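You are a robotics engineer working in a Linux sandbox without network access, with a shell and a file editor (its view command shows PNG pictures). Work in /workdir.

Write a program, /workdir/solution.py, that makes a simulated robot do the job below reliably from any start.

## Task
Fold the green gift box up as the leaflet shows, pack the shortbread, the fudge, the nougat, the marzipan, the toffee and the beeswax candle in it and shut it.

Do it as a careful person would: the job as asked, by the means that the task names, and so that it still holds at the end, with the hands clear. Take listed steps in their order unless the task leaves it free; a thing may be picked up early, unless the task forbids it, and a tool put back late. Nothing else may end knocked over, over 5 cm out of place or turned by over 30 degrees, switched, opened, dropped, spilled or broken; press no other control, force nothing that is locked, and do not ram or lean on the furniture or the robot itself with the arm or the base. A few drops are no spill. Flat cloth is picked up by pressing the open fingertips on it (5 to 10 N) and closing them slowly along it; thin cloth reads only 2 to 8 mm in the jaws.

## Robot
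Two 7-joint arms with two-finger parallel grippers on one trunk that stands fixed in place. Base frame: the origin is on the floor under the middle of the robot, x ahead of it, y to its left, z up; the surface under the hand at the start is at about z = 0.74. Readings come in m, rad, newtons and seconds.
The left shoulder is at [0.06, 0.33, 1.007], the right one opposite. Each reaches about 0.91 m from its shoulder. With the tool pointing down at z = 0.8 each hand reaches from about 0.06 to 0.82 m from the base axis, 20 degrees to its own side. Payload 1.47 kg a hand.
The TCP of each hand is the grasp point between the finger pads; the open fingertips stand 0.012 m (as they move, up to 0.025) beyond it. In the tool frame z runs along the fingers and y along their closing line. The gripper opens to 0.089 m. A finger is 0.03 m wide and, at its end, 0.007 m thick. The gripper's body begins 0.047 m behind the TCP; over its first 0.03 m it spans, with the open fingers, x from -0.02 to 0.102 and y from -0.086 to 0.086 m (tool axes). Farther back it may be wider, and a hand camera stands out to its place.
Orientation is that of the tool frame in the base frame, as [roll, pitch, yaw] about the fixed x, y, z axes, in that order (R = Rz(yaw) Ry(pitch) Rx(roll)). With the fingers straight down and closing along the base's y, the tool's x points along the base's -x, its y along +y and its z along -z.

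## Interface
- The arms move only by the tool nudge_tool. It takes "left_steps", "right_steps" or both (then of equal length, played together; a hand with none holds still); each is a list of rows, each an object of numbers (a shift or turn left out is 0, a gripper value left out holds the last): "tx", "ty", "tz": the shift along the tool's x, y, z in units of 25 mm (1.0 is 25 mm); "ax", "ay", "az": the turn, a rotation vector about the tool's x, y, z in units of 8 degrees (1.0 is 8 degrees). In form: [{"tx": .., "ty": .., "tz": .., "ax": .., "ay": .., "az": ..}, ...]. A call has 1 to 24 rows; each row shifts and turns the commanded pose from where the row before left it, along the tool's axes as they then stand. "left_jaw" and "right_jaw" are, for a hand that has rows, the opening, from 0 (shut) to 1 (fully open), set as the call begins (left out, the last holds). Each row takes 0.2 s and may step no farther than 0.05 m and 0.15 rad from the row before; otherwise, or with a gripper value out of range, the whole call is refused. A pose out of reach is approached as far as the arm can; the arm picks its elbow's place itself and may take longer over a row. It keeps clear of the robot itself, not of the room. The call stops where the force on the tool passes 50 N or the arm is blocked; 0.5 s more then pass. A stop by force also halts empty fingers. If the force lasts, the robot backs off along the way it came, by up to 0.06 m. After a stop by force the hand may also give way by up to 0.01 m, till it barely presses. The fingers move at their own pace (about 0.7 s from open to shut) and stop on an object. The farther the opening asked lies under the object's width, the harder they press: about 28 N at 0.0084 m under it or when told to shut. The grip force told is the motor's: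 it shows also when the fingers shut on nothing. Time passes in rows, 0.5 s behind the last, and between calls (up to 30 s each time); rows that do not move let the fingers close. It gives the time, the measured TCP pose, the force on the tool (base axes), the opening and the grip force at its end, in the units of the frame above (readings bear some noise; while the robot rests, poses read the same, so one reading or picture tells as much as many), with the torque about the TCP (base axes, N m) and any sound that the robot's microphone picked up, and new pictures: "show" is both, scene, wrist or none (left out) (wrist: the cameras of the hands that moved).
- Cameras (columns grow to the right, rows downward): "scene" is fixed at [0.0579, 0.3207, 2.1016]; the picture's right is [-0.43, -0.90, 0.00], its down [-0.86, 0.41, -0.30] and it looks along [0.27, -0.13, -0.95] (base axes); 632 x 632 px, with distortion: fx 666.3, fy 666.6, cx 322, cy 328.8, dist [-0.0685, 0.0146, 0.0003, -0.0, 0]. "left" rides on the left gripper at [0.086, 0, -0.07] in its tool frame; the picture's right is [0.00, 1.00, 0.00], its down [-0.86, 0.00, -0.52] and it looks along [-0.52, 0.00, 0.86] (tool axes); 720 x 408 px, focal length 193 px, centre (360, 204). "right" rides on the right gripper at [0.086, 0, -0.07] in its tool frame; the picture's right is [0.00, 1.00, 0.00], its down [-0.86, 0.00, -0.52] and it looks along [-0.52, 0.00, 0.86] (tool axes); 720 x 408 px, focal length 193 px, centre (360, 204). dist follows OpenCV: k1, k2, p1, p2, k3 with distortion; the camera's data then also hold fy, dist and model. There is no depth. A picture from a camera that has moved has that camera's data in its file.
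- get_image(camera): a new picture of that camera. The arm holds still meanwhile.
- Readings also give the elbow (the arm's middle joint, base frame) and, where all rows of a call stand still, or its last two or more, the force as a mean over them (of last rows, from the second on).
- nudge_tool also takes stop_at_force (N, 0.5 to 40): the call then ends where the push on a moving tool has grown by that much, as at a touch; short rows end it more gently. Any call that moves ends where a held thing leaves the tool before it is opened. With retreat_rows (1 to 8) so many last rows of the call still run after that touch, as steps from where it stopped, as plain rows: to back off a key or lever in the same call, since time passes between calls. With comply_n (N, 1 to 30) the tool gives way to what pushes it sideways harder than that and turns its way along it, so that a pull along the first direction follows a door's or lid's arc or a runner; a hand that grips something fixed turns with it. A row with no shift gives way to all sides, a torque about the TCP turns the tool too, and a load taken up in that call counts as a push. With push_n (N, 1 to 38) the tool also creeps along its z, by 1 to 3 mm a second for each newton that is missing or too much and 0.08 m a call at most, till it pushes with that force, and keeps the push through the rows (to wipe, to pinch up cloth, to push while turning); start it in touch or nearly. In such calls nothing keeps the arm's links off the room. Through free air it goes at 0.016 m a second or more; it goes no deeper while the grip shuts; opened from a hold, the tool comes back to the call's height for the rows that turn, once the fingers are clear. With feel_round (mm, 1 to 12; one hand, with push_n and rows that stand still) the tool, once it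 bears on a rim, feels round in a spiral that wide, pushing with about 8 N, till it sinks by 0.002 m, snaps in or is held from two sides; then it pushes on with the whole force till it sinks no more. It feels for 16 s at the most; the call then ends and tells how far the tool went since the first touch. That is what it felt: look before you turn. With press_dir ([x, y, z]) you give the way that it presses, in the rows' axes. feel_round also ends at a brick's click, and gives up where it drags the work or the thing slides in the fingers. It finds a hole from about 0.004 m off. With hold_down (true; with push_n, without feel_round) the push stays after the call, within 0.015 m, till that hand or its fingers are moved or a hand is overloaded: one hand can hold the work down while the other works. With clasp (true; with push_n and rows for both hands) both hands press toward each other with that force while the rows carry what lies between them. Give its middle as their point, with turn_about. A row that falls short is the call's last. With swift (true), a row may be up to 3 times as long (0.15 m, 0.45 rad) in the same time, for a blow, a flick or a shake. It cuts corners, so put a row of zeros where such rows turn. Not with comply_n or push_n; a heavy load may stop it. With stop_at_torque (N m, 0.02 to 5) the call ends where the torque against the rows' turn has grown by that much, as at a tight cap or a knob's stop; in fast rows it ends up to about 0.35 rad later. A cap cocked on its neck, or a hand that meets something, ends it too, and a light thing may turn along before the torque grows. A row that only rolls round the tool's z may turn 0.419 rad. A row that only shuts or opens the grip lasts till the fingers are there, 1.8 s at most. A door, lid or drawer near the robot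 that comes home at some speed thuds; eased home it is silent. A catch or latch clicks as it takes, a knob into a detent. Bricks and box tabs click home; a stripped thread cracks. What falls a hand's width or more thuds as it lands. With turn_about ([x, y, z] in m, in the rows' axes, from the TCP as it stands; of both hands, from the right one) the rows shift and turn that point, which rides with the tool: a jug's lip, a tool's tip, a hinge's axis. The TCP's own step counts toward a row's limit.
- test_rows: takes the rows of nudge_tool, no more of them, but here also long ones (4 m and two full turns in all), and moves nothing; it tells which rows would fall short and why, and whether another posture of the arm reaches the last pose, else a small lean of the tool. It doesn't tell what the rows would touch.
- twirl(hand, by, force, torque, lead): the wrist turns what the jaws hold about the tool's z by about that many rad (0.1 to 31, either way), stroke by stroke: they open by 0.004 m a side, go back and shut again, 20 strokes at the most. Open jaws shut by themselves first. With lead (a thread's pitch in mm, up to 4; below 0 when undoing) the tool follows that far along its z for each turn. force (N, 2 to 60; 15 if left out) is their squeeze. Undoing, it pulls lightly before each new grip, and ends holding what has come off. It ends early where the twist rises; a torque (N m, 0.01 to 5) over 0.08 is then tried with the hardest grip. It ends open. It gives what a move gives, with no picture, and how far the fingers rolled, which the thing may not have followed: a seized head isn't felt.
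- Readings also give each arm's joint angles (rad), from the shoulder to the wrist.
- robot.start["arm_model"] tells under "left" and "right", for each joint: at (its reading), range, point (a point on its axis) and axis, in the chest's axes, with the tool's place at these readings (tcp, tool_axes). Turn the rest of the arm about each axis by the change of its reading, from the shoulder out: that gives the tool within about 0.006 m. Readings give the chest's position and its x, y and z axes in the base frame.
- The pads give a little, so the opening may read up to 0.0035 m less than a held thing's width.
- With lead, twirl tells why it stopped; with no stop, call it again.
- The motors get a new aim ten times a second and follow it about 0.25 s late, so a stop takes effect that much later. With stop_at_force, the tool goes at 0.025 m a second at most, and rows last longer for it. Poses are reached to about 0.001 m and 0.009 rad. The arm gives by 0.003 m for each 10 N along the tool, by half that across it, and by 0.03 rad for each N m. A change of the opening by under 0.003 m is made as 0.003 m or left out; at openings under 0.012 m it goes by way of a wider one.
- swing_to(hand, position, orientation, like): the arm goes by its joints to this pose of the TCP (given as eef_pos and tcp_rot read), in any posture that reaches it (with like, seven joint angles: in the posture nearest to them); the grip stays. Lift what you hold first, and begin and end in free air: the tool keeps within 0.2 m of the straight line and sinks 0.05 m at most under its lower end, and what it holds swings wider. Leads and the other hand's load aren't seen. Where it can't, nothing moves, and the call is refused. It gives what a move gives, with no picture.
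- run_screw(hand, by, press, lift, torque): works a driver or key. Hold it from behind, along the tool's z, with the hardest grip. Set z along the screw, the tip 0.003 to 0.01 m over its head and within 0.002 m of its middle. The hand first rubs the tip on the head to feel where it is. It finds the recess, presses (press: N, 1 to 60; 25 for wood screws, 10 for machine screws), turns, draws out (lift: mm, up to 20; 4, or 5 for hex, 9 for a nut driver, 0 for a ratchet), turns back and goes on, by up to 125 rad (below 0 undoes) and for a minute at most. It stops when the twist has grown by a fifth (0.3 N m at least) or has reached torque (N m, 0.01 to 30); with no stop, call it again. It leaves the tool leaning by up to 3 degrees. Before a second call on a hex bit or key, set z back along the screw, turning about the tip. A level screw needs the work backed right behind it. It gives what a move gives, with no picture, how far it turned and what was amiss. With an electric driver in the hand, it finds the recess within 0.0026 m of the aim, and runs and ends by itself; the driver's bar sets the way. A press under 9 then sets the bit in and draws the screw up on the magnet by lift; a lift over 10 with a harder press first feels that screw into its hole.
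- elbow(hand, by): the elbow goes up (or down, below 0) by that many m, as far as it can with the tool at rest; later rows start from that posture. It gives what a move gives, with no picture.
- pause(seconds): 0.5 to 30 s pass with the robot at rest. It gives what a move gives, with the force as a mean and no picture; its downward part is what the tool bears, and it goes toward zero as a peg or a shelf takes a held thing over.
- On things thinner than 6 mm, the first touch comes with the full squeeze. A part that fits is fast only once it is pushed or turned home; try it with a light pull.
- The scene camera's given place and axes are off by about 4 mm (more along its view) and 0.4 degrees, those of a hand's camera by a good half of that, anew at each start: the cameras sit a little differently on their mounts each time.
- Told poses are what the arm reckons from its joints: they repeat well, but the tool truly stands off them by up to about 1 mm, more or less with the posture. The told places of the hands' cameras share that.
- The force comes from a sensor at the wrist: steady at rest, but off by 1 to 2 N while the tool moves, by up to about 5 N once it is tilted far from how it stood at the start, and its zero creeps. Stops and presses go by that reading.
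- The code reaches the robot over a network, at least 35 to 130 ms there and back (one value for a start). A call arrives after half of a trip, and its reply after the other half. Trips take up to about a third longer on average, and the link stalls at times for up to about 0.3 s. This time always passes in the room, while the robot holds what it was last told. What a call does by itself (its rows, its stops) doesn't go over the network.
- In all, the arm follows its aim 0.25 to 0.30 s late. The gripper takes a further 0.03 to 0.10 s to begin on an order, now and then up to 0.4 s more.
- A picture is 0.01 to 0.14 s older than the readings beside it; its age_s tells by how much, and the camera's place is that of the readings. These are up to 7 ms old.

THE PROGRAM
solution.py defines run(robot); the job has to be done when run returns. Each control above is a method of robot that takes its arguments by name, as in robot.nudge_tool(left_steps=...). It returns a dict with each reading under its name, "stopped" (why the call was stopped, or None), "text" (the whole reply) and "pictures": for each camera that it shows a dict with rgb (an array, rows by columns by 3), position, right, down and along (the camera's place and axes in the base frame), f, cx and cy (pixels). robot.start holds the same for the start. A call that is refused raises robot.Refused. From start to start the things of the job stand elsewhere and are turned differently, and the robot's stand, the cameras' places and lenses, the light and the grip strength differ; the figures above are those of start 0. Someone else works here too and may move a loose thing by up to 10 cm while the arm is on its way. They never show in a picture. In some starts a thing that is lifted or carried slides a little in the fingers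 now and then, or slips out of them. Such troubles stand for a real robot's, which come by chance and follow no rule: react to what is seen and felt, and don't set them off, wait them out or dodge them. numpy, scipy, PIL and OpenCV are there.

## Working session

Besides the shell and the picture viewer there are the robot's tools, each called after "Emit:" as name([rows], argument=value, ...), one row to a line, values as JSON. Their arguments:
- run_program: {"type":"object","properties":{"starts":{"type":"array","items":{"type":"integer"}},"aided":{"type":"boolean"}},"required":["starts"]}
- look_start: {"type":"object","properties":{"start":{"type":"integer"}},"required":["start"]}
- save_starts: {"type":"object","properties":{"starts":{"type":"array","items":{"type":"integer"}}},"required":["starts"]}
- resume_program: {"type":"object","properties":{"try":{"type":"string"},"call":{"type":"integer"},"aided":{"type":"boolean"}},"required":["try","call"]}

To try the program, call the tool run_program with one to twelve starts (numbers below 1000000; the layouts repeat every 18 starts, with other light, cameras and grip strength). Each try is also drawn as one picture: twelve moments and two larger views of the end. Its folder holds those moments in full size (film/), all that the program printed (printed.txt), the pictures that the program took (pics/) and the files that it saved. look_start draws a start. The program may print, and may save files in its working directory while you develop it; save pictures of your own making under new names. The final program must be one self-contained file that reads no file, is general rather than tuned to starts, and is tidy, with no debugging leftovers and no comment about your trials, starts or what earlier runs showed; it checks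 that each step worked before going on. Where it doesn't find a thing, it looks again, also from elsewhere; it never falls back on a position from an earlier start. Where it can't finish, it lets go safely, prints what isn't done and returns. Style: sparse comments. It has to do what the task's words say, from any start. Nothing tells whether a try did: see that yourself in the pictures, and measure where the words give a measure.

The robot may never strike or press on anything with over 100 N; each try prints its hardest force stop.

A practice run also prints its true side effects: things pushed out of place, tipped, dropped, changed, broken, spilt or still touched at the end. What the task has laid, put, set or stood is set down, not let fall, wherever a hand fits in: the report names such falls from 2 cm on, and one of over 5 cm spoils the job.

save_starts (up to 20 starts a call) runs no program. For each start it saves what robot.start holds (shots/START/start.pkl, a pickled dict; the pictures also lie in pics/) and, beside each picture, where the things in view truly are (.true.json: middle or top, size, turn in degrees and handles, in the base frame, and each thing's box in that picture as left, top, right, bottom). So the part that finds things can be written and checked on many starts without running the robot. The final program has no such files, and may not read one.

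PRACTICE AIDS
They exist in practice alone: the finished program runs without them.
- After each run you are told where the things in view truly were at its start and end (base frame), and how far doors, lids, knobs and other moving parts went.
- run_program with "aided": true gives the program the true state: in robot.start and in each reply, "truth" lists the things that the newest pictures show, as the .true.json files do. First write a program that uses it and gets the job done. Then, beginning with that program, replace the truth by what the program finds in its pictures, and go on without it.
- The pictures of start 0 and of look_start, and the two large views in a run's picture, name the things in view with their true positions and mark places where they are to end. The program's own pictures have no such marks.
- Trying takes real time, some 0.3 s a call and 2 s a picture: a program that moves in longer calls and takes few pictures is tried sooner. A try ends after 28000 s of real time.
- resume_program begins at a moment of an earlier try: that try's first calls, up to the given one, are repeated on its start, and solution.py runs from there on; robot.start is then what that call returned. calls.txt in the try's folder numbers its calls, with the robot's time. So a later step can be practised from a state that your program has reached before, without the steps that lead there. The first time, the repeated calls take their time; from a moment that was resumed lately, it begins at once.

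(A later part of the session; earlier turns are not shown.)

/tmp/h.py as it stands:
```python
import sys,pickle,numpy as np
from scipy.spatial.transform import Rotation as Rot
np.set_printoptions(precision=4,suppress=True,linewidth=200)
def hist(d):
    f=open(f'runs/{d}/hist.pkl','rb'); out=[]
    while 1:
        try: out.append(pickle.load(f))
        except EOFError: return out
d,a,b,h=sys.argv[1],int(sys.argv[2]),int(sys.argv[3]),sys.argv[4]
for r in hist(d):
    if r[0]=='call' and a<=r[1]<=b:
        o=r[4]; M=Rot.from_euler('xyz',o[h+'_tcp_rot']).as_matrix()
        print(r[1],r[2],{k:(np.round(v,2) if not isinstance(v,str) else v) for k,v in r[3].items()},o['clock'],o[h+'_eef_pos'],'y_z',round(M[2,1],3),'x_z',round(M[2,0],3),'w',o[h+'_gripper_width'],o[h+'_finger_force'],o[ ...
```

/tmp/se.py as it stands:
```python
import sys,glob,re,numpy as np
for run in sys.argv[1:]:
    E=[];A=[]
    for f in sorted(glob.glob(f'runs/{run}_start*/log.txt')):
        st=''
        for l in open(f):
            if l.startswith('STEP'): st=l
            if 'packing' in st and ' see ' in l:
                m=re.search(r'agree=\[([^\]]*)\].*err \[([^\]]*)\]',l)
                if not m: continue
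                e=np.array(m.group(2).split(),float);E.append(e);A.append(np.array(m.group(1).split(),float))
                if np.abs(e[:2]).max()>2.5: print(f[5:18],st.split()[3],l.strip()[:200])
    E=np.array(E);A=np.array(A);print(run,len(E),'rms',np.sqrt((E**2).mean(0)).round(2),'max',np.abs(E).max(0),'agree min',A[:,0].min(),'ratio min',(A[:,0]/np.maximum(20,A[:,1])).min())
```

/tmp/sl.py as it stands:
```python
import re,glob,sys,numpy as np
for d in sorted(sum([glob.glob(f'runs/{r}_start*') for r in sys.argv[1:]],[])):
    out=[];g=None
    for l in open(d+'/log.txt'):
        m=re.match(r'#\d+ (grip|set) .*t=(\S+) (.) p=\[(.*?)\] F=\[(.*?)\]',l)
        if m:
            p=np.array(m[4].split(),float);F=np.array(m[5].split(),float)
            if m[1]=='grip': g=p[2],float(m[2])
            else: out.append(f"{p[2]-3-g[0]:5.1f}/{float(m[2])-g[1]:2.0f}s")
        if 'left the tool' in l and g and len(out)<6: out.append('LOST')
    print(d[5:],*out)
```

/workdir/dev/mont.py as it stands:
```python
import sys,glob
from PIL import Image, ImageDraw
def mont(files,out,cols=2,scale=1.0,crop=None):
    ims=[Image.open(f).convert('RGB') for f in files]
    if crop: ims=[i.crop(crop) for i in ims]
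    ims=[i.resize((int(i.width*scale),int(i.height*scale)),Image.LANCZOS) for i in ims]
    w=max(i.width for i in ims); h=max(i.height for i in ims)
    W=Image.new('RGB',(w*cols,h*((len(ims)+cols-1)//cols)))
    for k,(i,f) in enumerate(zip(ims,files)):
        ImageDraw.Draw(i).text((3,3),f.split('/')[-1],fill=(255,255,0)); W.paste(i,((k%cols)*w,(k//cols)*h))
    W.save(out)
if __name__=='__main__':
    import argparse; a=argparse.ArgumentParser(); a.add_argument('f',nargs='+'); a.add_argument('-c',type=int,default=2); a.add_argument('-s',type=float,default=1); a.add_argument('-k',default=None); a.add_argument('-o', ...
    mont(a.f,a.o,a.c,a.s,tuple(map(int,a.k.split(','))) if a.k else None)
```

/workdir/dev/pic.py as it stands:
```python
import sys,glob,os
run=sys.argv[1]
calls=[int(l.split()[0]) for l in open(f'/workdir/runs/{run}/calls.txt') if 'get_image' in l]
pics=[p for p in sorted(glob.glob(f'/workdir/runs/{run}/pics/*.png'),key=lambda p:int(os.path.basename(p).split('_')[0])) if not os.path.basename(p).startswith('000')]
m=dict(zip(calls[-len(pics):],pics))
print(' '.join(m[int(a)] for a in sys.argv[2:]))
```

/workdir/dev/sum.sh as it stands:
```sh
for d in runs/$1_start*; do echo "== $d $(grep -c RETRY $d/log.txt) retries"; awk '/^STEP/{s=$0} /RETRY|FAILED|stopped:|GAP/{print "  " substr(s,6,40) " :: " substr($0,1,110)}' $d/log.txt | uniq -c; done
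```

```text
truly, at the start (base frame, m): green gift box middle [0.57, 0.235, 0.741], turned 6.0 degrees; shortbread middle [0.588, -0.188, 0.75], turned -5.0 degrees; green gift box inside top [0.57, 0.236, 0.743], turned 6.0 degrees; fudge middle [0.45, -0.014, 0.75], turned -43.0 degrees; nougat middle [0.521, -0.112, 0.75], turned 136.0 degrees; marzipan middle [0.621, -0.093, 0.749], turned 174.0 degrees; toffee middle [0.572, -0.027, 0.749], turned -64.0 degrees; beeswax candle middle [0.679, -0.169, 0.75], turned 61.0 degrees; green gift box left side middle [0.45, 0.223, 0.741], turned to -0.0 degrees (shut 90.0, open 0.0); green gift box left front ear middle [0.461, 0.121, 0.741], turned to -0.0 degrees (shut 90.0, open 0.0); green gift box left back ear middle [0.441, 0.322, 0.741], turned to 0.0 degrees (shut 90.0, open 0.0); green gift box front wall middle [0.58, 0.134, 0.741], turned to -0.0 degrees (shut 90.0, open 0.0); green gift box wall top middle [0.583, 0.107, 0.741], turned to -0.0 degrees (shut 90.0, open 0.0); green gift box back wall middle [0.56, 0.335, 0.741], turned to -0.0 degrees (shut 90.0, open 0.0); green gift box inner wall middle [0.586, 0.08, 0.741], turned to -0.0 degrees (shut 90.0, open 0.0); orange charging lead middle [0.487, -0.314, 0.742]
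truly, at the end (base frame, m): green gift box middle [0.467, 0.115, 0.741], turned 6.0 degrees; green gift box inside top [0.467, 0.117, 0.743], turned 6.0 degrees; orange charging lead middle [0.487, -0.314, 0.742]; red charging lead middle [0.486, -0.414, 0.742]; orange flat plug middle [0.586, -0.292, 0.745], turned -91.0 degrees; orange round plug middle [0.586, -0.338, 0.746], turned -91.0 degrees; red flat plug middle [0.585, -0.392, 0.745], turned -91.0 degrees; green gift box wall top middle [0.474, 0.042, 0.79], turned to 87.7 degrees (shut 90.0, open 0.0); red round plug middle [0.585, -0.438, 0.746], turned -91.0 degrees; green gift box front wall middle [0.475, 0.039, 0.766], turned to 89.4 degrees (shut 90.0, open 0.0); green gift box inner wall middle [0.474, 0.046, 0.766], turned to 91.4 degrees (shut 90.0, open 0.0); green gift box lid flap middle [0.474, 0.05, 0.771], turned to 87.4 degrees (shut 90.0, open 0.0); yellow flat plug middle [0.585, -0.492, 0.745], turned -91.0 degrees; green gift box right front ear middle [0.542, 0.049, 0.766], turned to 89.6 degrees (shut 90.0, open 0.0); green gift box back wall middle [0.46, 0.193, 0.766], turned to 87.3 degrees (shut 90.0, open 0.0); green gift box left side middle [0.371, 0.106, 0.766], turned to 89.1 degrees (shut 90.0, open 0.0)
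truly, parts that move: green gift box left side turns from 90 (shut) to 0 (open) degrees: -0 at the start, -0 to 158.3 on the way, 89.1 at the end; green gift box left front ear turns from 90 (shut) to 0 (open) degrees: -0 at the start, -70.1 to 160.4 on the way, 89.6 at the end; green gift box left back ear turns from 90 (shut) to 0 (open) degrees: 0 at the start, -70.1 to 172 on the way, 89.4 at the end; green gift box front wall turns from 90 (shut) to 0 (open) degrees: -0 at the start, -0 to 90.8 on the way, 89.4 at the end; green gift box wall top turns from 90 (shut) to 0 (open) degrees: -0 at the start, -0 to 88.8 on the way, 87.7 at the end; green gift box back wall turns from 90 (shut) to 0 (open) degrees: -0 at the start, -0.1 to 90.5 on the way, 87.3 at the end; green gift box inner wall turns from 90 (shut) to 0 (open) degrees: -0 at the start, -0.6 to 129.1 on the way, 91.4 at the end; green gift box left lid wing turns from 90 (shut) to 0 (open) degrees: 0 at the start, -1.8 to 169.3 on the way, 95.5 at the end

start 137: the program ran to its end; ended at 851 s after 541 calls; force stops 0; side effects: none; picture: runs/058_start137/film.png
truly, at the start (base frame, m): green gift box middle [0.569, 0.21, 0.741], turned 34.0 degrees; shortbread middle [0.523, -0.231, 0.75], turned 151.0 degrees; green gift box inside top [0.568, 0.211, 0.743], turned 34.0 degrees; fudge middle [0.487, -0.125, 0.75], turned 158.0 degrees; nougat middle [0.412, -0.136, 0.75], turned 113.0 degrees; marzipan middle [0.487, -0.019, 0.749], turned -14.0 degrees; toffee middle [0.637, -0.226, 0.749], turned -133.0 degrees; beeswax candle middle [0.617, -0.061, 0.75], turned 61.0 degrees; green gift box left back ear middle [0.414, 0.227, 0.741], turned to 0.0 degrees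 (shut 90.0, open 0.0); green gift box left side middle [0.469, 0.143, 0.741], turned to -0.0 degrees (shut 90.0, open 0.0); green gift box left lid wing middle [0.367, 0.315, 0.741], turned to 0.0 degrees (shut 90.0, open 0.0); green gift box back wall middle [0.514, 0.294, 0.741], turned to -0.0 degrees (shut 90.0, open 0.0); green gift box lid middle [0.461, 0.373, 0.741], turned to -0.0 degrees (shut 90.0, open 0.0); green gift box left front ear middle [0.525, 0.058, 0.741], turned to -0.0 degrees (shut 90.0, open 0.0); green gift box front wall middle [0.625, 0.126, 0.741], turned to -0.0 degrees (shut 90.0, open 0.0); orange charging lead middle [0.46, -0.331, 0.742]
truly, at the end (base frame, m): green gift box middle [0.509, 0.108, 0.741], turned 4.0 degrees; green gift box inside top [0.509, 0.11, 0.743], turned 4.0 degrees; orange charging lead middle [0.46, -0.331, 0.742]; red charging lead middle [0.452, -0.431, 0.742]; orange flat plug middle [0.56, -0.316, 0.745], turned -95.0 degrees; orange round plug middle [0.557, -0.362, 0.746], turned -95.0 degrees; red flat plug middle [0.552, -0.416, 0.745], turned -95.0 degrees; red round plug middle [0.549, -0.462, 0.746], turned -95.0 degrees; green gift box wall top middle [0.515, 0.035, 0.79], turned to 87.3 degrees (shut 90.0, open 0.0); green gift box front wall middle [0.515, 0.031, 0.766], turned to 89.4 degrees (shut 90.0, open 0.0); green gift box inner wall middle [0.514, 0.038, 0.766], turned to 91.9 degrees (shut 90.0, open 0.0); green gift box lid flap middle [0.514, 0.043, 0.771], turned to 87.4 degrees (shut 90.0, open 0.0); yellow flat plug middle [0.544, -0.516, 0.745], turned -95.0 degrees; green gift box left side middle [0.413, 0.101, 0.766], turned to 89.2 degrees (shut 90.0, open 0.0); green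 gift box left lid wing middle [0.418, 0.105, 0.772], turned to 93.7 degrees (shut 90.0, open 0.0); green gift box left back ear middle [0.434, 0.176, 0.766], turned to 89.4 degrees (shut 90.0, open 0.0)
truly, parts that move: green gift box left back ear turns from 90 (shut) to 0 (open) degrees: 0 at the start, -72.2 to 172 on the way, 89.4 at the end; green gift box left side turns from 90 (shut) to 0 (open) degrees: -0 at the start, -0 to 159 on the way, 89.2 at the end; green gift box left lid wing turns from 90 (shut) to 0 (open) degrees: 0 at the start, -0.3 to 169.1 on the way, 93.7 at the end; green gift box back wall turns from 90 (shut) to 0 (open) degrees: -0 at the start, -0.2 to 90.5 on the way, 87.3 at the end; green gift box lid turns from 90 (shut) to 0 (open) degrees: -0 at the start, -0 to 92.1 on the way, 92.1 at the end; green gift box left front ear turns from 90 (shut) to 0 (open) degrees: -0 at the start, -72.2 to 159.8 on the way, 89.6 at the end; green gift box front wall turns from 90 (shut) to 0 (open) degrees: -0 at the start, -0 to 90.6 on the way, 89.4 at the end; green gift box lid flap turns from 90 (shut) to 0 (open) degrees: -0 at the start, -0 to 102.2 on the way, 87.4 at the end

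start 143: the program ran to its end; ended at 884 s after 539 calls; force stops 0; side effects: none; picture: runs/058_start143/film.png
truly, at the start (base frame, m): green gift box middle [0.4, 0.229, 0.741], turned 2.0 degrees; shortbread middle [0.398, -0.234, 0.75], turned 108.0 degrees; green gift box inside top [0.4, 0.23, 0.743], turned 2.0 degrees; fudge middle [0.319, -0.107, 0.75], turned -61.0 degrees; nougat middle [0.514, -0.124, 0.75], turned 62.0 degrees; marzipan middle [0.348, -0.012, 0.749], turned 172.0 degrees; toffee middle [0.322, -0.212, 0.749], turned 161.0 degrees; beeswax candle middle [0.395, -0.095, 0.75], turned 140.0 degrees; brushroll leaflet middle [0.666, -0.126, 0.873], turned 91.0 degrees; orange flat plug middle [0.433, -0.292, 0.745], turned -89.0 degrees; orange round plug middle [0.434, -0.338, 0.746], turned -89.0 degrees; red flat plug middle [0.435, -0.392, 0.745], turned -89.0 degrees; orange charging lead middle [0.334, -0.316, 0.742]; red round plug middle [0.436, -0.438, 0.746], turned -89.0 degrees; green gift box front wall middle [0.404, 0.128, 0.741], turned to -0.0 degrees (shut 90.0, open 0.0); green gift box wall top middle [0.405, 0.101, 0.741], turned to -0.0 degrees (shut 90.0, open 0.0)
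truly, at the end (base frame, m): orange charging lead middle [0.334, -0.316, 0.742]; orange flat plug middle [0.433, -0.292, 0.745], turned -89.0 degrees; orange round plug middle [0.434, -0.338, 0.746], turned -89.0 degrees; red flat plug middle [0.435, -0.392, 0.745], turned -89.0 degrees; red charging lead middle [0.336, -0.417, 0.742]; red round plug middle [0.436, -0.438, 0.746], turned -89.0 degrees; yellow flat plug middle [0.437, -0.492, 0.745], turned -89.0 degrees; green gift box wall top middle [0.411, 0.032, 0.79], turned to 87.8 degrees (shut 90.0, open 0.0); green gift box front wall middle [0.411, 0.029, 0.766], turned to 89.4 degrees (shut 90.0, open 0.0); green gift box inner wall middle [0.411, 0.036, 0.766], turned to 91.3 degrees (shut 90.0, open 0.0); green gift box lid flap middle [0.411, 0.041, 0.771], turned to 87.3 degrees (shut 90.0, open 0.0); green gift box right front ear middle [0.479, 0.037, 0.766], turned to 89.6 degrees (shut 90.0, open 0.0); brushroll leaflet middle [0.666, -0.126, 0.873], turned 91.0 degrees; green gift box back wall middle [0.402, 0.183, 0.766], turned to 87.3 degrees (shut 90.0, open 0.0); green gift box left side middle [0.31, 0.1, 0.766], turned to 89.2 degrees (shut 90.0, open 0.0); green gift box left lid wing middle [0.317, 0.104, 0.772], turned to 97.4 degrees (shut 90.0, open 0.0)
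truly, parts that move: green gift box front wall turns from 90 (shut) to 0 (open) degrees: -0 at the start, -0 to 90.6 on the way, 89.4 at the end; green gift box wall top turns from 90 (shut) to 0 (open) degrees: -0 at the start, -0 to 89.7 on the way, 87.8 at the end; green gift box right side turns from 90 (shut) to 0 (open) degrees: 0 at the start, 0 to 158.5 on the way, 89.2 at the end; green gift box back wall turns from 90 (shut) to 0 (open) degrees: -0 at the start, -0.1 to 90.5 on the way, 87.3 at the end; green gift box inner wall turns from 90 (shut) to 0 (open) degrees: -0 at the start, -0 to 128.8 on the way, 91.3 at the end; green gift box right back ear turns from 90 (shut) to 0 (open) degrees: 0 at the start, -70.6 to 172 on the way, 89.4 at the end; green gift box right lid wing turns from 90 (shut) to 0 (open) degrees: 0 at the start, 0 to 167.4 on the way, 94.5 at the end; green gift box lid turns from 90 (shut) to 0 (open) degrees: 0 at the start, -0.1 to 92.2 on the way, 92.2 at the end
```

```bash
cd /workdir; sh dev/sum.sh 058 | grep -v "changed by as much\|held thing left" | cut -c1-200; python /tmp/sl.py 058; python /tmp/se.py 058 | cut -c1-150; grep -c DONE runs/058_start*/log.txt; cat runs/058_start*/printed.txt; grep -h "^   |" runs/058_start*/log.txt | sed 's/[0-9.]\+/N/g' | cut -c1-110 | sort | uniq -c | sort -rn | head; grep -c "see \['base'" runs/058_start*/log.txt
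```

```text
== runs/058_start124 0 retries
== runs/058_start125 0 retries
== runs/058_start126 0 retries
== runs/058_start127 0 retries
== runs/058_start130 0 retries
== runs/058_start131 1 retries
      1   folding the near side ('near side',) :: RETRY None
== runs/058_start132 1 retries
      1   packing the shortbread ('shortbread',) :: RETRY None
== runs/058_start133 2 retries
      1   packing the toffee ('toffee',) :: RETRY None
      1   shutting the lid () :: RETRY the box has moved or sprung open
== runs/058_start134 1 retries
      1   packing the shortbread ('shortbread',) :: RETRY None
== runs/058_start135 0 retries
      1   locking the front wall () ::    GAP 0.008
      5   locking the front wall () ::    GAP 0.007
== runs/058_start137 4 retries
      1   folding the near side ('near side',) :: RETRY None
      1   packing the toffee ('toffee',) :: RETRY None
      1   packing the toffee ('toffee',) :: RETRY None
      1   packing the toffee ('toffee',) :: RETRY None
== runs/058_start143 3 retries
      1   folding the near wing ('near wing',) :: RETRY None
      1   packing the shortbread ('shortbread',) :: RETRY None
      1   packing the marzipan ('marzipan',) :: RETRY None
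058_start124   0.4/10s   0.5/ 9s   1.1/ 9s   0.1/10s  -0.1/10s   0.3/10s
058_start125   0.3/ 9s  -0.4/ 8s   0.2/ 9s   0.2/ 9s  -0.1/ 9s   0.1/ 9s
058_start126   0.3/15s   0.0/ 8s  -0.3/ 9s   0.0/ 8s  -0.1/ 9s   0.4/ 9s
058_start127   0.0/11s   0.3/10s   0.5/10s   0.5/ 9s   0.0/ 9s  -0.2/10s
058_start130   0.2/10s   0.0/ 9s   2.0/12s   0.1/ 9s   0.2/ 9s  -0.1/11s
058_start131  -0.2/ 9s   0.2/10s   3.4/11s   0.1/11s  -0.1/ 9s   0.5/ 8s
058_start132   1.2/11s   0.3/10s   0.0/ 9s   9.8/ 9s  -0.1/ 9s  -0.0/11s
058_start133   0.1/12s   0.3/ 9s   0.1/15s  -0.2/ 9s   0.0/10s   0.6/11s
058_start134 LOST   0.3/10s   1.1/10s   0.6/ 8s   0.3/11s   0.2/12s   0.3/10s
058_start135   0.0/10s   0.4/ 9s   0.0/10s   0.0/ 9s   0.2/10s  -0.1/10s
058_start137   0.0/ 9s  -0.0/ 9s  -0.1/ 9s   0.1/ 9s   0.3/12s   0.0/ 9s
058_start143 LOST  -0.1/ 8s  -0.6/ 8s  -0.3/ 9s LOST   0.7/10s   1.3/14s  -0.6/10s
058_start133/ nougat #392 see () t=605.8 agree=[58. 21.] d=[-1.8 -0.   0.1] err [-4.1 -0.5 -0.4] fw=89 wt=88 iw=91 bw=43? tuck=50? ns=89 nfe=90 nbe=86
058_start134/ nougat #408 see () t=664.3 agree=[79.  9.] d=[-3.9 -0.6 -0.8] err [-2.8  0.8 -0.1] base=-1 fw=89 wt=87 iw=92 bw=39? tuck=38? ns=89 nfe=9
058 72 rms [1.05 0.92 0.5 ] max [4.1 2.4 1.2] agree min 43.0 ratio min 2.15
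runs/058_start124/log.txt:1
runs/058_start125/log.txt:1
runs/058_start126/log.txt:1
runs/058_start127/log.txt:1
runs/058_start130/log.txt:1
runs/058_start131/log.txt:1
runs/058_start132/log.txt:1
runs/058_start133/log.txt:1
runs/058_start134/log.txt:1
runs/058_start135/log.txt:1
runs/058_start137/log.txt:1
runs/058_start143/log.txt:1
     12    | heard: click, click
runs/058_start124/log.txt:0
runs/058_start125/log.txt:0
runs/058_start126/log.txt:0
runs/058_start127/log.txt:0
runs/058_start130/log.txt:0
runs/058_start131/log.txt:0
runs/058_start132/log.txt:0
runs/058_start133/log.txt:1
runs/058_start134/log.txt:0
runs/058_start135/log.txt:0
runs/058_start137/log.txt:1
runs/058_start143/log.txt:0
```

```bash
cd /workdir; awk '/STEP packing the toffee/,/STEP packing the beeswax/' runs/058_start137/log.txt | cut -c1-170; awk '/STEP shutting/,/DONE/' runs/058_start133/log.txt | cut -c1-200;  awk '/STEP packing the marzipan/,/STEP packing the toffee/' runs/058_start132/log.txt | cut -c1-170; awk '/STEP shutting/,/DONE/' runs/058_start143/log.txt | cut -c1-200
```

```text
STEP packing the toffee ('toffee',)
straighten right [ 1.    0.6  -0.35  1.6   0.24  0.99  2.08]
arrange right score 1.00 cost 0.04 0 moves 1 -139.0
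straighten right [ 0.36  0.31 -0.32  1.77  0.11  1.08  2.37]
arrange right score 1.00 cost 0.22 0 moves 1 -139.0
#439 spot2 toffee 0.74 local [ 104.8 -340.7    0. ] 0 err [-1.5 -0.5] -47 tilt 0 z [0.74, 0.759]
#439 spot2 candle 0.55 local [  95.8 -172.7    0. ] 0 err [-1.5  1.5] -61 tilt 0 z [0.74, 0.761]
arrange right score 0.99 cost 1.26 0 moves 1 146.0
#442 spot1 toffee 0.83 local [ 103.7 -341.6    0. ] 0 err [-2.5 -1.5] -47 tilt 0 z [0.74, 0.759]
#444 spot1 toffee 0.78 local [ 105.7 -341.7    0. ] 0 err [-0.5 -1.5] -47 tilt 0 z [0.74, 0.759]
   stopped: stopped in row 7 (right hand): the force on the tool changed by as much as was asked; the commanded pose now lies on the row's line, as far along as t
RETRY None
arrange right score 1.00 cost 0.04 0 moves 1 -139.0
arrange right score 1.00 cost 0.22 0 moves 1 -139.0
#450 spot2 toffee 0.74 local [ 104.8 -340.7    0. ] 0 err [-1.5 -0.5] -47 tilt 0 z [0.74, 0.759]
#450 spot2 candle 0.56 local [  95.8 -172.7    0. ] 0 err [-1.5  1.5] -61 tilt 0 z [0.74, 0.761]
arrange right score 1.00 cost 1.70 0 moves 1 -154.0
#452 spot1 toffee 0.81 local [ 104.7 -341.6    0. ] 0 err [-1.5 -1.5] -47 tilt 0 z [0.74, 0.759]
   stopped: stopped in row 2 (right hand): the force on the tool changed by as much as was asked; the commanded pose now lies on the row's line, as far along as t
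RETRY None
arrange right score 1.00 cost 0.04 0 moves 1 -139.0
arrange right score 1.00 cost 0.22 0 moves 1 -139.0
#457 spot2 toffee 0.73 local [ 104.8 -340.7    0. ] 0 err [-1.5 -0.5] -47 tilt 0 z [0.74, 0.759]
#457 spot2 candle 0.54 local [  95.8 -172.7    0. ] 0 err [-1.5  1.5] -61 tilt 0 z [0.74, 0.761]
arrange right score 1.00 cost 1.79 0 moves 1 146.0
#460 spot1 toffee 0.82 local [ 104.8 -340.7    0. ] 0 err [-1.5 -0.5] -47 tilt 0 z [0.74, 0.759]
#462 spot1 toffee 0.79 local [ 104.8 -340.7    0. ] 0 err [-1.5 -0.5] -47 tilt 0 z [0.74, 0.759]
   stopped: stopped in row 7 (right hand): the force on the tool changed by as much as was asked; the commanded pose now lies on the row's line, as far along as t
RETRY None
arrange right score 1.00 cost 0.04 0 moves 1 -139.0
arrange right score 1.00 cost 0.22 0 moves 1 -139.0
#468 spot2 toffee 0.76 local [ 104.8 -340.7    0. ] 0 err [-1.5 -0.5] -47 tilt 0 z [0.74, 0.759]
#468 spot2 candle 0.55 local [  95.8 -172.7    0. ] 0 err [-1.5  1.5] -61 tilt 0 z [0.74, 0.761]
arrange right score 1.00 cost 1.87 0 moves 1 86.0
#471 spot1 toffee 0.73 local [ 104.8 -340.7    0. ] 0 err [-1.5 -0.5] -47 tilt 0 z [0.74, 0.759]
#473 spot1 toffee 0.69 local [ 105.8 -340.7    0. ] 0 err [-0.5 -0.5] -47 tilt 0 z [0.74, 0.759]
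#475 grip 0.043 0.042 18.6 t=742.1 r p=[ 106.6 -341.1    7.7] F=[0.3 0.1 0.1]  
arrange right score 1.00 cost 0.00 0 moves 1 -90.0
#480 see () t=749.7 agree=[99. 27.] d=[0.5 1.  0.2] err [ 0.   0.5 -0. ] fw=89 wt=87 iw=92 bw=46? lid=-9? tuck=41? ns=89 nfe=90 nbe=89 nwg=98? fs=89 ffe=90 fbe=87? fwg=95
#482 set 0.042 18.4 t=754.3 r p=[-50.9 -33.   11. ] F=[0.  0.2 0.7]  
#485 spot1 toffee 0.71 local [-50.9 -30.9   3. ] 0 err [-1.7  2.2] -51 tilt 0 z [0.743, 0.762]
STEP packing the beeswax candle ('beeswax candle',)
STEP shutting the lid ()
arrange left score 1.00 cost 0.00 0.15 moves 2 hold (0, -0.0974, 0.04) -90.0 [30. -0.  0.]
#468 see () t=737.9 agree=[124.  98.] d=[-0.3 -1.4 -1.1] err [ 0.3 -2.2  0.1] fw=89 wt=88 iw=91 bw=47? tuck=53 ns=89 nfe=90 nbe=86? nwg=98(+4)? fs=89 ffe=90 fbe=93? fwg=105(-3)?
arrange left score 1.00 cost 0.00 0 moves 1 79.0
arrange right score 1.00 cost 0.00 0 moves 1 -101.0
#472 see ['base', 'front wall', 'wall top', 'inner wall', 'back wall', 'lid', 'tuck', 'near side', 'near front ear', 'near back ear', 'near wing', 'far side', 'far front ear', 'far back ear', 'far win
RETRY the box has moved or sprung open
#476 see ('back wall', 'lid', 'tuck') t=753.6 agree=[310.   7.] d=[-0.   0.1  0. ] err [-0.6 -1.5  0.1] fw=89 wt=88(+8) iw=91 bw=39? lid=0 tuck=53(-3) ns=92? nfe=90 nbe=87? nwg=93(+4) fs=90? ffe=90? f
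arrange left score 1.00 cost 0.00 0.15 moves 2 hold (0, -0.0974, 0.04) -90.0 [30. -0.  0.]
#480 see () t=761.1 agree=[166.  15.] d=[ 1.  -0.7 -0. ] err [ 0.3 -2.2  0.1] fw=89 wt=88(+8) iw=91 bw=38(+3)? lid=1(-4)? tuck=53(-8) ns=89 nfe=90 nbe=87? nwg=97? fs=89 ffe=90 fbe=95? fwg=96?
#482 hold t=764.2 r p=[ -1.3 -97.6  37.2] F=[0.2 0.3 3. ]  
#483 hold t=765.0 r p=[ -1.5 -98.2  36.6] F=[ 0.  -0.5  9.9]  
#485 see () t=765.0 agree=[105.  15.] d=[ 0.3 -0.6  0.1] err [ 0.7 -2.9  0.1] fw=89 wt=88(+8) iw=91 bw=41? lid=-3? tuck=53(-8) ns=89 nfe=90 nbe=87? nwg=98? fs=89 ffe=90 fbe=95? fwg=97?
#489 pushed t=774.2 l p=[-0.1 43.7 66.9] F=[0.8 1.4 1.2]  bw=90 ffe=90 fw=89 iw=91 lid=55 nfe=90 tuck=53 wt=88
#491 cradle t=775.6 l p=[ 1.1 37.4 54. ] F=[0.  2.3 2.7]  bw=90 ffe=90 fw=89 iw=91 lid=65 nfe=90 tuck=53 wt=88
#493 outside t=778.2 r p=[   0.7 -120.    83.9] F=[-0.1 -0.1 -0.3]  bw=90 fbe=90 fw=89 iw=91 lid=65 nbe=90 tuck=53 wt=88
#495 tucked t=781.5 r p=[  0.2 -78.6  53.3] F=[ 0.5 -3.3 -0.1]  bw=89 ffe=90 fw=89 iw=91 lid=65 nfe=90 tuck=92 wt=88
#497 down t=783.1 l p=[ 1.  37.9 38.4] F=[0.3 3.2 4.3]  bw=88 fbe=90 fw=89 iw=91 lid=78 nbe=89 tuck=97 wt=88
#500 home t=789.6 r p=[  0.3 -59.9  52.6] F=[-2.7 -2.4  8.8]  bw=87 fbe=89 fw=89 iw=91 lid=92 nbe=89 tuck=87 wt=88
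#505 see ('back wall', 'lid', 'tuck') t=796.6 agree=[211.   8.] d=[-1.1  0.5  0.1] err [-0.4 -0.3  0.3] fw=89 wt=88(+8) iw=91 bw=87 lid=92 tuck=87 ns=92? nfe=90? nbe=89 nwg=98? fs=90? ffe=90? fbe=89 f
arrange left score 1.00 cost 0.00 0 moves 1 60.0
arrange right score 1.00 cost 0.00 0 moves 1 -50.0
DONE
STEP packing the marzipan ('marzipan',)
straighten right [ 1.14  0.86 -0.49  1.2   0.4   1.18  2.11]
arrange right score 1.00 cost 0.00 0 moves 1 -171.0
arrange right score 1.00 cost 0.00 0 moves 1 -171.0
#413 spot2 marzipan 0.79 local [-178.6 -208.6    0. ] 98.0 err [ 0.  -0.3] -1 tilt 0 z [0.74, 0.759]
#413 spot2 toffee 0.66 local [  50.2 -270.7    0. ] 0 err [ 1.  -0.3] 38 tilt 0 z [0.74, 0.759]
#413 spot2 candle 0.86 local [-106.4 -210.1    0. ] 0 err [ 1.  -0.3] 67 tilt 0 z [0.74, 0.761]
arrange right score 1.00 cost 1.05 0 moves 1 2.0
#416 spot1 marzipan 0.53 local [-179.6 -208.5    0. ] 100.0 err [-1.  -0.3] 1 tilt 0 z [0.74, 0.759]
#418 spot1 marzipan 0.51 local [-179.6 -208.5    0. ] 98.0 err [-1.  -0.3] -1 tilt 0 z [0.74, 0.759]
#420 grip 0.052 0.052 18.7 t=689.3 r p=[-179.8 -208.3    0.6] F=[-0.1 -0.1  0.2]  
arrange right score 1.00 cost 0.00 0 moves 1 -0.0
#424 see () t=693.2 agree=[141.  35.] d=[ 2.   0.7 -0.2] err [ 1.1  0.4 -0.2] fw=89 wt=88 iw=92 bw=40? tuck=55(-22) ns=89 nfe=90 nbe=92(-6)? nwg=97? fs=89 ffe=90 fbe=87? 
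   stopped: stopped in row 9 (right hand): the force on the tool changed by as much as was asked; the commanded pose now lies on the row's line, as far along as t
#426 set 0.052 18.0 t=698.0 r p=[  2.5 -29.   13.4] F=[ 0.6 -0.2  0.5]  
#429 spot1 marzipan 0.75 local [  2.6 -34.1   3. ] 96.0 err [-0.9 -0.3] 0 tilt 0 z [0.743, 0.762]
STEP packing the toffee ('toffee',)
STEP shutting the lid ()
straighten right [ 1.54  0.49 -0.74  1.7   0.36  1.1   2.26]
arrange left score 1.00 cost 0.00 0.15 moves 2 hold (0, -0.0974, 0.04) -90.0 [30. -0.  0.]
#513 see () t=840.8 agree=[190.  35.] d=[ 0.4  0.  -0.2] err [-0.5 -1.6 -0.4] base=1 fw=89 wt=88 iw=91 bw=40? tuck=54(-27) ns=89 nfe=90 nbe=89? nwg=100? fs=89 ffe=90 fbe=90? fwg=94(+4)?
#515 hold t=843.9 r p=[ -1.3 -97.4  37.5] F=[-0.6 -0.9  7.4]  
#517 see () t=843.9 agree=[121.  57.] d=[-0.7  1.3  0.1] err [-1.3 -0.3 -0.3] base=0 fw=89 wt=88 iw=91 bw=40? tuck=54(-29) ns=89 nfe=90 nbe=89? nwg=100? fs=89 ffe=90 fbe=90? fwg=98?
#521 pushed t=853.9 l p=[-0.1 43.3 67.3] F=[-0.1  0.4  1.1]  bw=90 ffe=90 fw=89 iw=91 lid=54 nfe=90 tuck=54 wt=88
#523 cradle t=855.4 l p=[-0.  37.  53.7] F=[0.1 0.3 1.1]  bw=90 ffe=90 fw=89 iw=91 lid=64 nfe=90 tuck=54 wt=88
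#525 outside t=858.0 r p=[  -0.1 -120.5   82.9] F=[ 0.1 -0.5 -0.5]  bw=90 fbe=90 fw=89 iw=91 lid=64 nbe=90 tuck=54 wt=88
#527 tucked t=861.9 r p=[ -0.2 -77.6  53.6] F=[-0.6 -2.8 -0.3]  bw=90 ffe=90 fw=89 iw=91 lid=64 nfe=90 tuck=100 wt=88
#529 down t=863.6 l p=[ 0.5 37.5 38.3] F=[-0.6  1.6  3.5]  bw=86 fbe=89 fw=89 iw=91 lid=80 nbe=89 tuck=99 wt=88
#532 home t=870.1 r p=[  0.  -59.5  52.9] F=[-3.1 -3.   9.6]  bw=87 fbe=89 fw=90 iw=91 lid=92 nbe=89 tuck=87 wt=88
#537 see ('back wall', 'lid', 'tuck') t=877.2 agree=[197.   7.] d=[0.7 0.8 0.1] err [-0.5  0.5 -0.1] base=0 fw=89 wt=88 iw=91 bw=87 lid=92 tuck=87 ns=90? nfe=90? nbe=89 nwg=102? fs=90? ffe=90? fbe=89 
arrange left score 1.00 cost 0.00 0 moves 1 66.0
arrange right score 1.00 cost 0.00 0 moves 1 -44.0
DONE
```

```bash
cd /workdir; python /tmp/h.py 058_start137 441 475 right | cut -c1-200; python dev/mont.py $(python dev/pic.py 058_start137 439 442 444 452) -c 2 -s 1.2; for f in runs/05[2-8]_start*/log.txt; do awk -v F=$f '/^STEP/{s=$4} /changed by as much/{c=1;next} {if(c&&/RETRY/)print F,s; c=0}' $f; done
```

```text
441 nudge_tool {'right_jaw': np.float64(0.69)} 676.0 [0.6261, -0.2216, 0.8331] y_z 0.004 x_z -0.206 w 0.0609 0.1 [-0.9, -0.2, -0.8] 
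443 nudge_tool {'stop_at_force': np.int64(8)} 678.4 [0.6256, -0.2225, 0.7965] y_z 0.004 x_z -0.206 w 0.0609 0.0 [-0.1, -0.4, -0.2] 
445 nudge_tool {'stop_at_force': np.int64(8)} 680.6 [0.6275, -0.2219, 0.7734] y_z 0.002 x_z -0.206 w 0.0609 0.7 [-0.7, -0.8, 0.9] stopped in row 7 (right hand): the force
446 nudge_tool {'right_jaw': np.float64(1.0)} 686.0 [0.6169, -0.2574, 0.9532] y_z 0.036 x_z 0.085 w 0.0887 0.0 [0.2, -0.7, 0.0] 
447 nudge_tool {'right_jaw': np.float64(1.0)} 690.2 [0.6088, -0.2868, 0.9311] y_z 0.0 x_z 0.0 w 0.0887 0.1 [-0.3, -0.5, -0.1] 
449 nudge_tool {'right_jaw': np.float64(1.0)} 692.1 [0.6587, -0.2052, 0.9308] y_z 0.001 x_z 0.0 w 0.0887 0.0 [0.0, 0.0, 0.0] 
451 nudge_tool {'right_jaw': np.float64(0.69)} 694.9 [0.6358, -0.2268, 0.8315] y_z 0.002 x_z 0.005 w 0.0609 0.0 [-0.4, -0.1, -0.3] 
453 nudge_tool {'stop_at_force': np.int64(8)} 696.8 [0.6368, -0.2276, 0.8196] y_z -0.004 x_z -0.002 w 0.0609 0.1 [-0.8, -0.2, 1.1] stopped in row 2 (right hand): the force
454 nudge_tool {'right_jaw': np.float64(1.0)} 698.8 [0.6066, -0.2864, 0.9298] y_z 0.004 x_z 0.003 w 0.0887 0.1 [0.0, -0.5, 0.1] 
456 nudge_tool {'right_jaw': np.float64(1.0)} 700.7 [0.6567, -0.2053, 0.9292] y_z 0.004 x_z 0.005 w 0.0887 0.0 [-0.2, -0.3, 0.1] 
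458 nudge_tool {'right_jaw': np.float64(0.69)} 707.0 [0.6376, -0.2164, 0.9518] y_z 0.127 x_z 0.032 w 0.0609 0.0 [-0.5, -0.7, -0.4] 
459 nudge_tool {'right_jaw': np.float64(0.69)} 710.9 [0.6266, -0.2213, 0.8334] y_z -0.002 x_z -0.201 w 0.0609 0.1 [-0.2, -0.8, -0.4] 
461 nudge_tool {'stop_at_force': np.int64(8)} 713.3 [0.6261, -0.2213, 0.7962] y_z -0.002 x_z -0.201 w 0.0609 0.0 [-0.2, -0.5, -0.6] 
463 nudge_tool {'stop_at_force': np.int64(8)} 715.7 [0.6266, -0.2202, 0.7726] y_z -0.005 x_z -0.205 w 0.0612 0.1 [-0.6, -0.5, 0.7] stopped in row 7 (right hand): the force
464 nudge_tool {'right_jaw': np.float64(1.0)} 721.3 [0.6161, -0.2561, 0.9528] y_z 0.038 x_z 0.086 w 0.0887 0.1 [-0.2, -0.7, -0.1] 
465 nudge_tool {'right_jaw': np.float64(1.0)} 725.5 [0.6072, -0.2844, 0.9309] y_z -0.0 x_z -0.003 w 0.0887 0.0 [-0.1, -0.3, -0.1] 
467 nudge_tool {'right_jaw': np.float64(1.0)} 727.4 [0.657, -0.2049, 0.9304] y_z 0.002 x_z 0.002 w 0.0887 0.0 [-0.2, -0.4, 0.0] 
469 nudge_tool {'right_jaw': np.float64(0.69)} 733.6 [0.6355, -0.2226, 0.9532] y_z 0.111 x_z 0.087 w 0.0609 0.0 [-0.3, -0.5, -0.2] 
470 nudge_tool {'right_jaw': np.float64(0.69)} 736.0 [0.6312, -0.2272, 0.836] y_z 0.176 x_z -0.0 w 0.0609 0.1 [-0.4, -0.3, -0.3] 
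472 nudge_tool {'stop_at_force': np.int64(8)} 738.4 [0.6315, -0.2268, 0.7988] y_z 0.176 x_z -0.0 w 0.0609 0.1 [0.0, -0.4, -0.5] 
474 nudge_tool {'stop_at_force': np.int64(8)} 740.5 [0.633, -0.2268, 0.7715] y_z 0.177 x_z -0.0 w 0.0609 0.1 [-0.2, -0.3, -0.1] 
475 nudge_tool {'right_jaw': np.float64(0.43)} 742.1 [0.6331, -0.2268, 0.7715] y_z 0.177 x_z -0.0 w 0.042 18.6 [-0.1, -0.2, -0.2] 
runs/058_start137/log.txt toffee
runs/058_start137/log.txt toffee
runs/058_start137/log.txt toffee
```

View /workdir/pics/m.png

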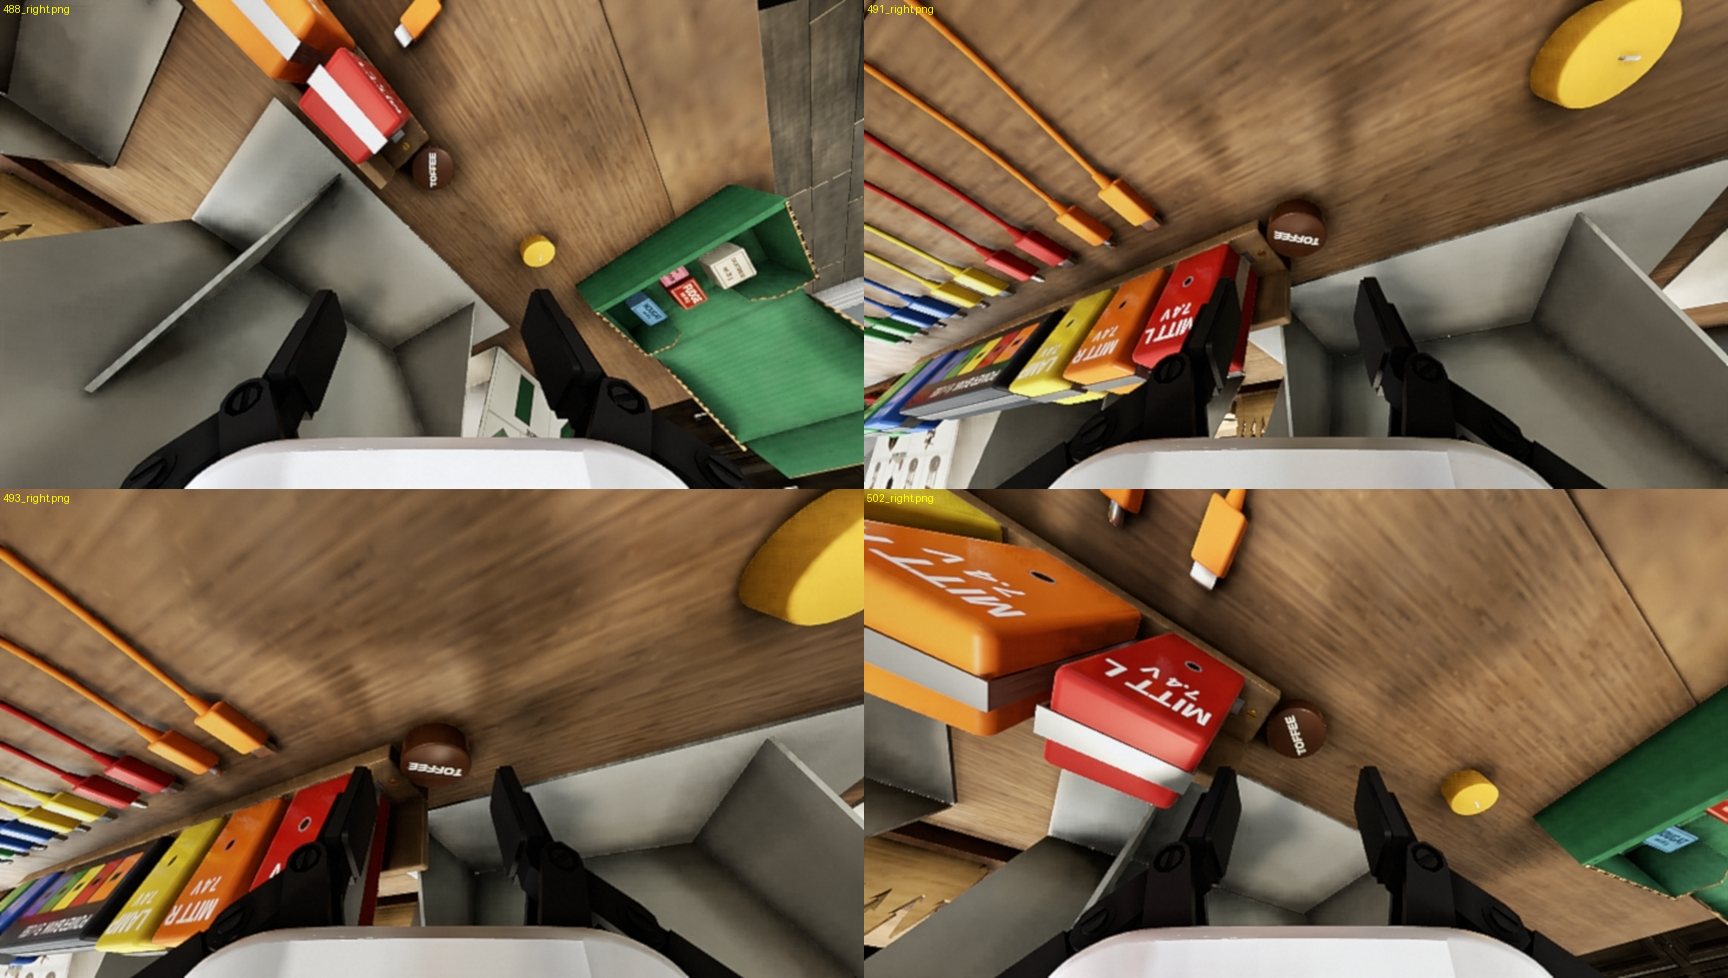

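```bash
cd /workdir; ls src; wc -l src/*; cat b.sh fin.sh; grep -n "def \|^class " src/e_job.py
```

```text
a_kin.py
b_eyes.py
c_rig.py
d_bench.py
e_job.py
z_dev.py
  161 src/a_kin.py
  347 src/b_eyes.py
  269 src/c_rig.py
  333 src/d_bench.py
  553 src/e_job.py
  101 src/z_dev.py
 1764 total
cd /workdir; cat src/a_kin.py src/b_eyes.py src/c_rig.py src/d_bench.py src/e_job.py src/z_dev.py "$@" > solution.py
cd /workdir; cat src/a_kin.py src/b_eyes.py src/c_rig.py src/d_bench.py src/e_job.py | grep -v '# DEV' > solution.py; python -m py_compile solution.py; wc solution.py
13:def flap_turn(out, cam, skew, tilt):
17:def pad(M, out, w):
22:class Job(Bench):
23:    def expect(self, angles):
29:    def until(self, what, step, *args):
54:    def check(self, angles):
59:    def lift_edge(self, h, hinge, out, length, M, rest, force=15, w=0.055):
64:        def arc(goal, rows):
94:    def over(self, hinge, out, length, cam, skew, tilt, a):
100:    def squash(self, hinge, out, length, cam, skew, tilt):
105:    def flap(self, name, spots, least):
136:    def ear_pose(self, su, sv, M, a):
144:    def ear(self, su, sv):
168:    def front_wall(self):
174:        def grasp(cam, skew, a, r=0.025):
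192:    def roll(self):
203:        def path(cam, skew):
231:    def straddle(self, p, M, jaw):
236:    def latch(self, upright, M):
271:    def back_wall(self):
282:        def at(M, a, gap=0):
301:    def level(self, half):
318:    def grasps(self, name, views, bumps):
330:                def over(target, way):
355:    def slot(self, name):
358:    def spot(self, name, views, expected, gap, span=0.025):
366:    def seek(self, name):
382:    def pack(self, name, bumps):
421:    def drag(self, name):
434:    def entry(self, place):
440:    def set_down(self, h, place, box):
457:    def shut(self):
464:        def behind(N, wall, lid, along, gap=0):
468:        def cradle(N, z, v=0.079):
471:        def swing(N):
501:    def closed(self):
504:    def fold(self):
522:    def fill(self):
534:    def withdraw(self, *hands):
540:def run(robot):
```

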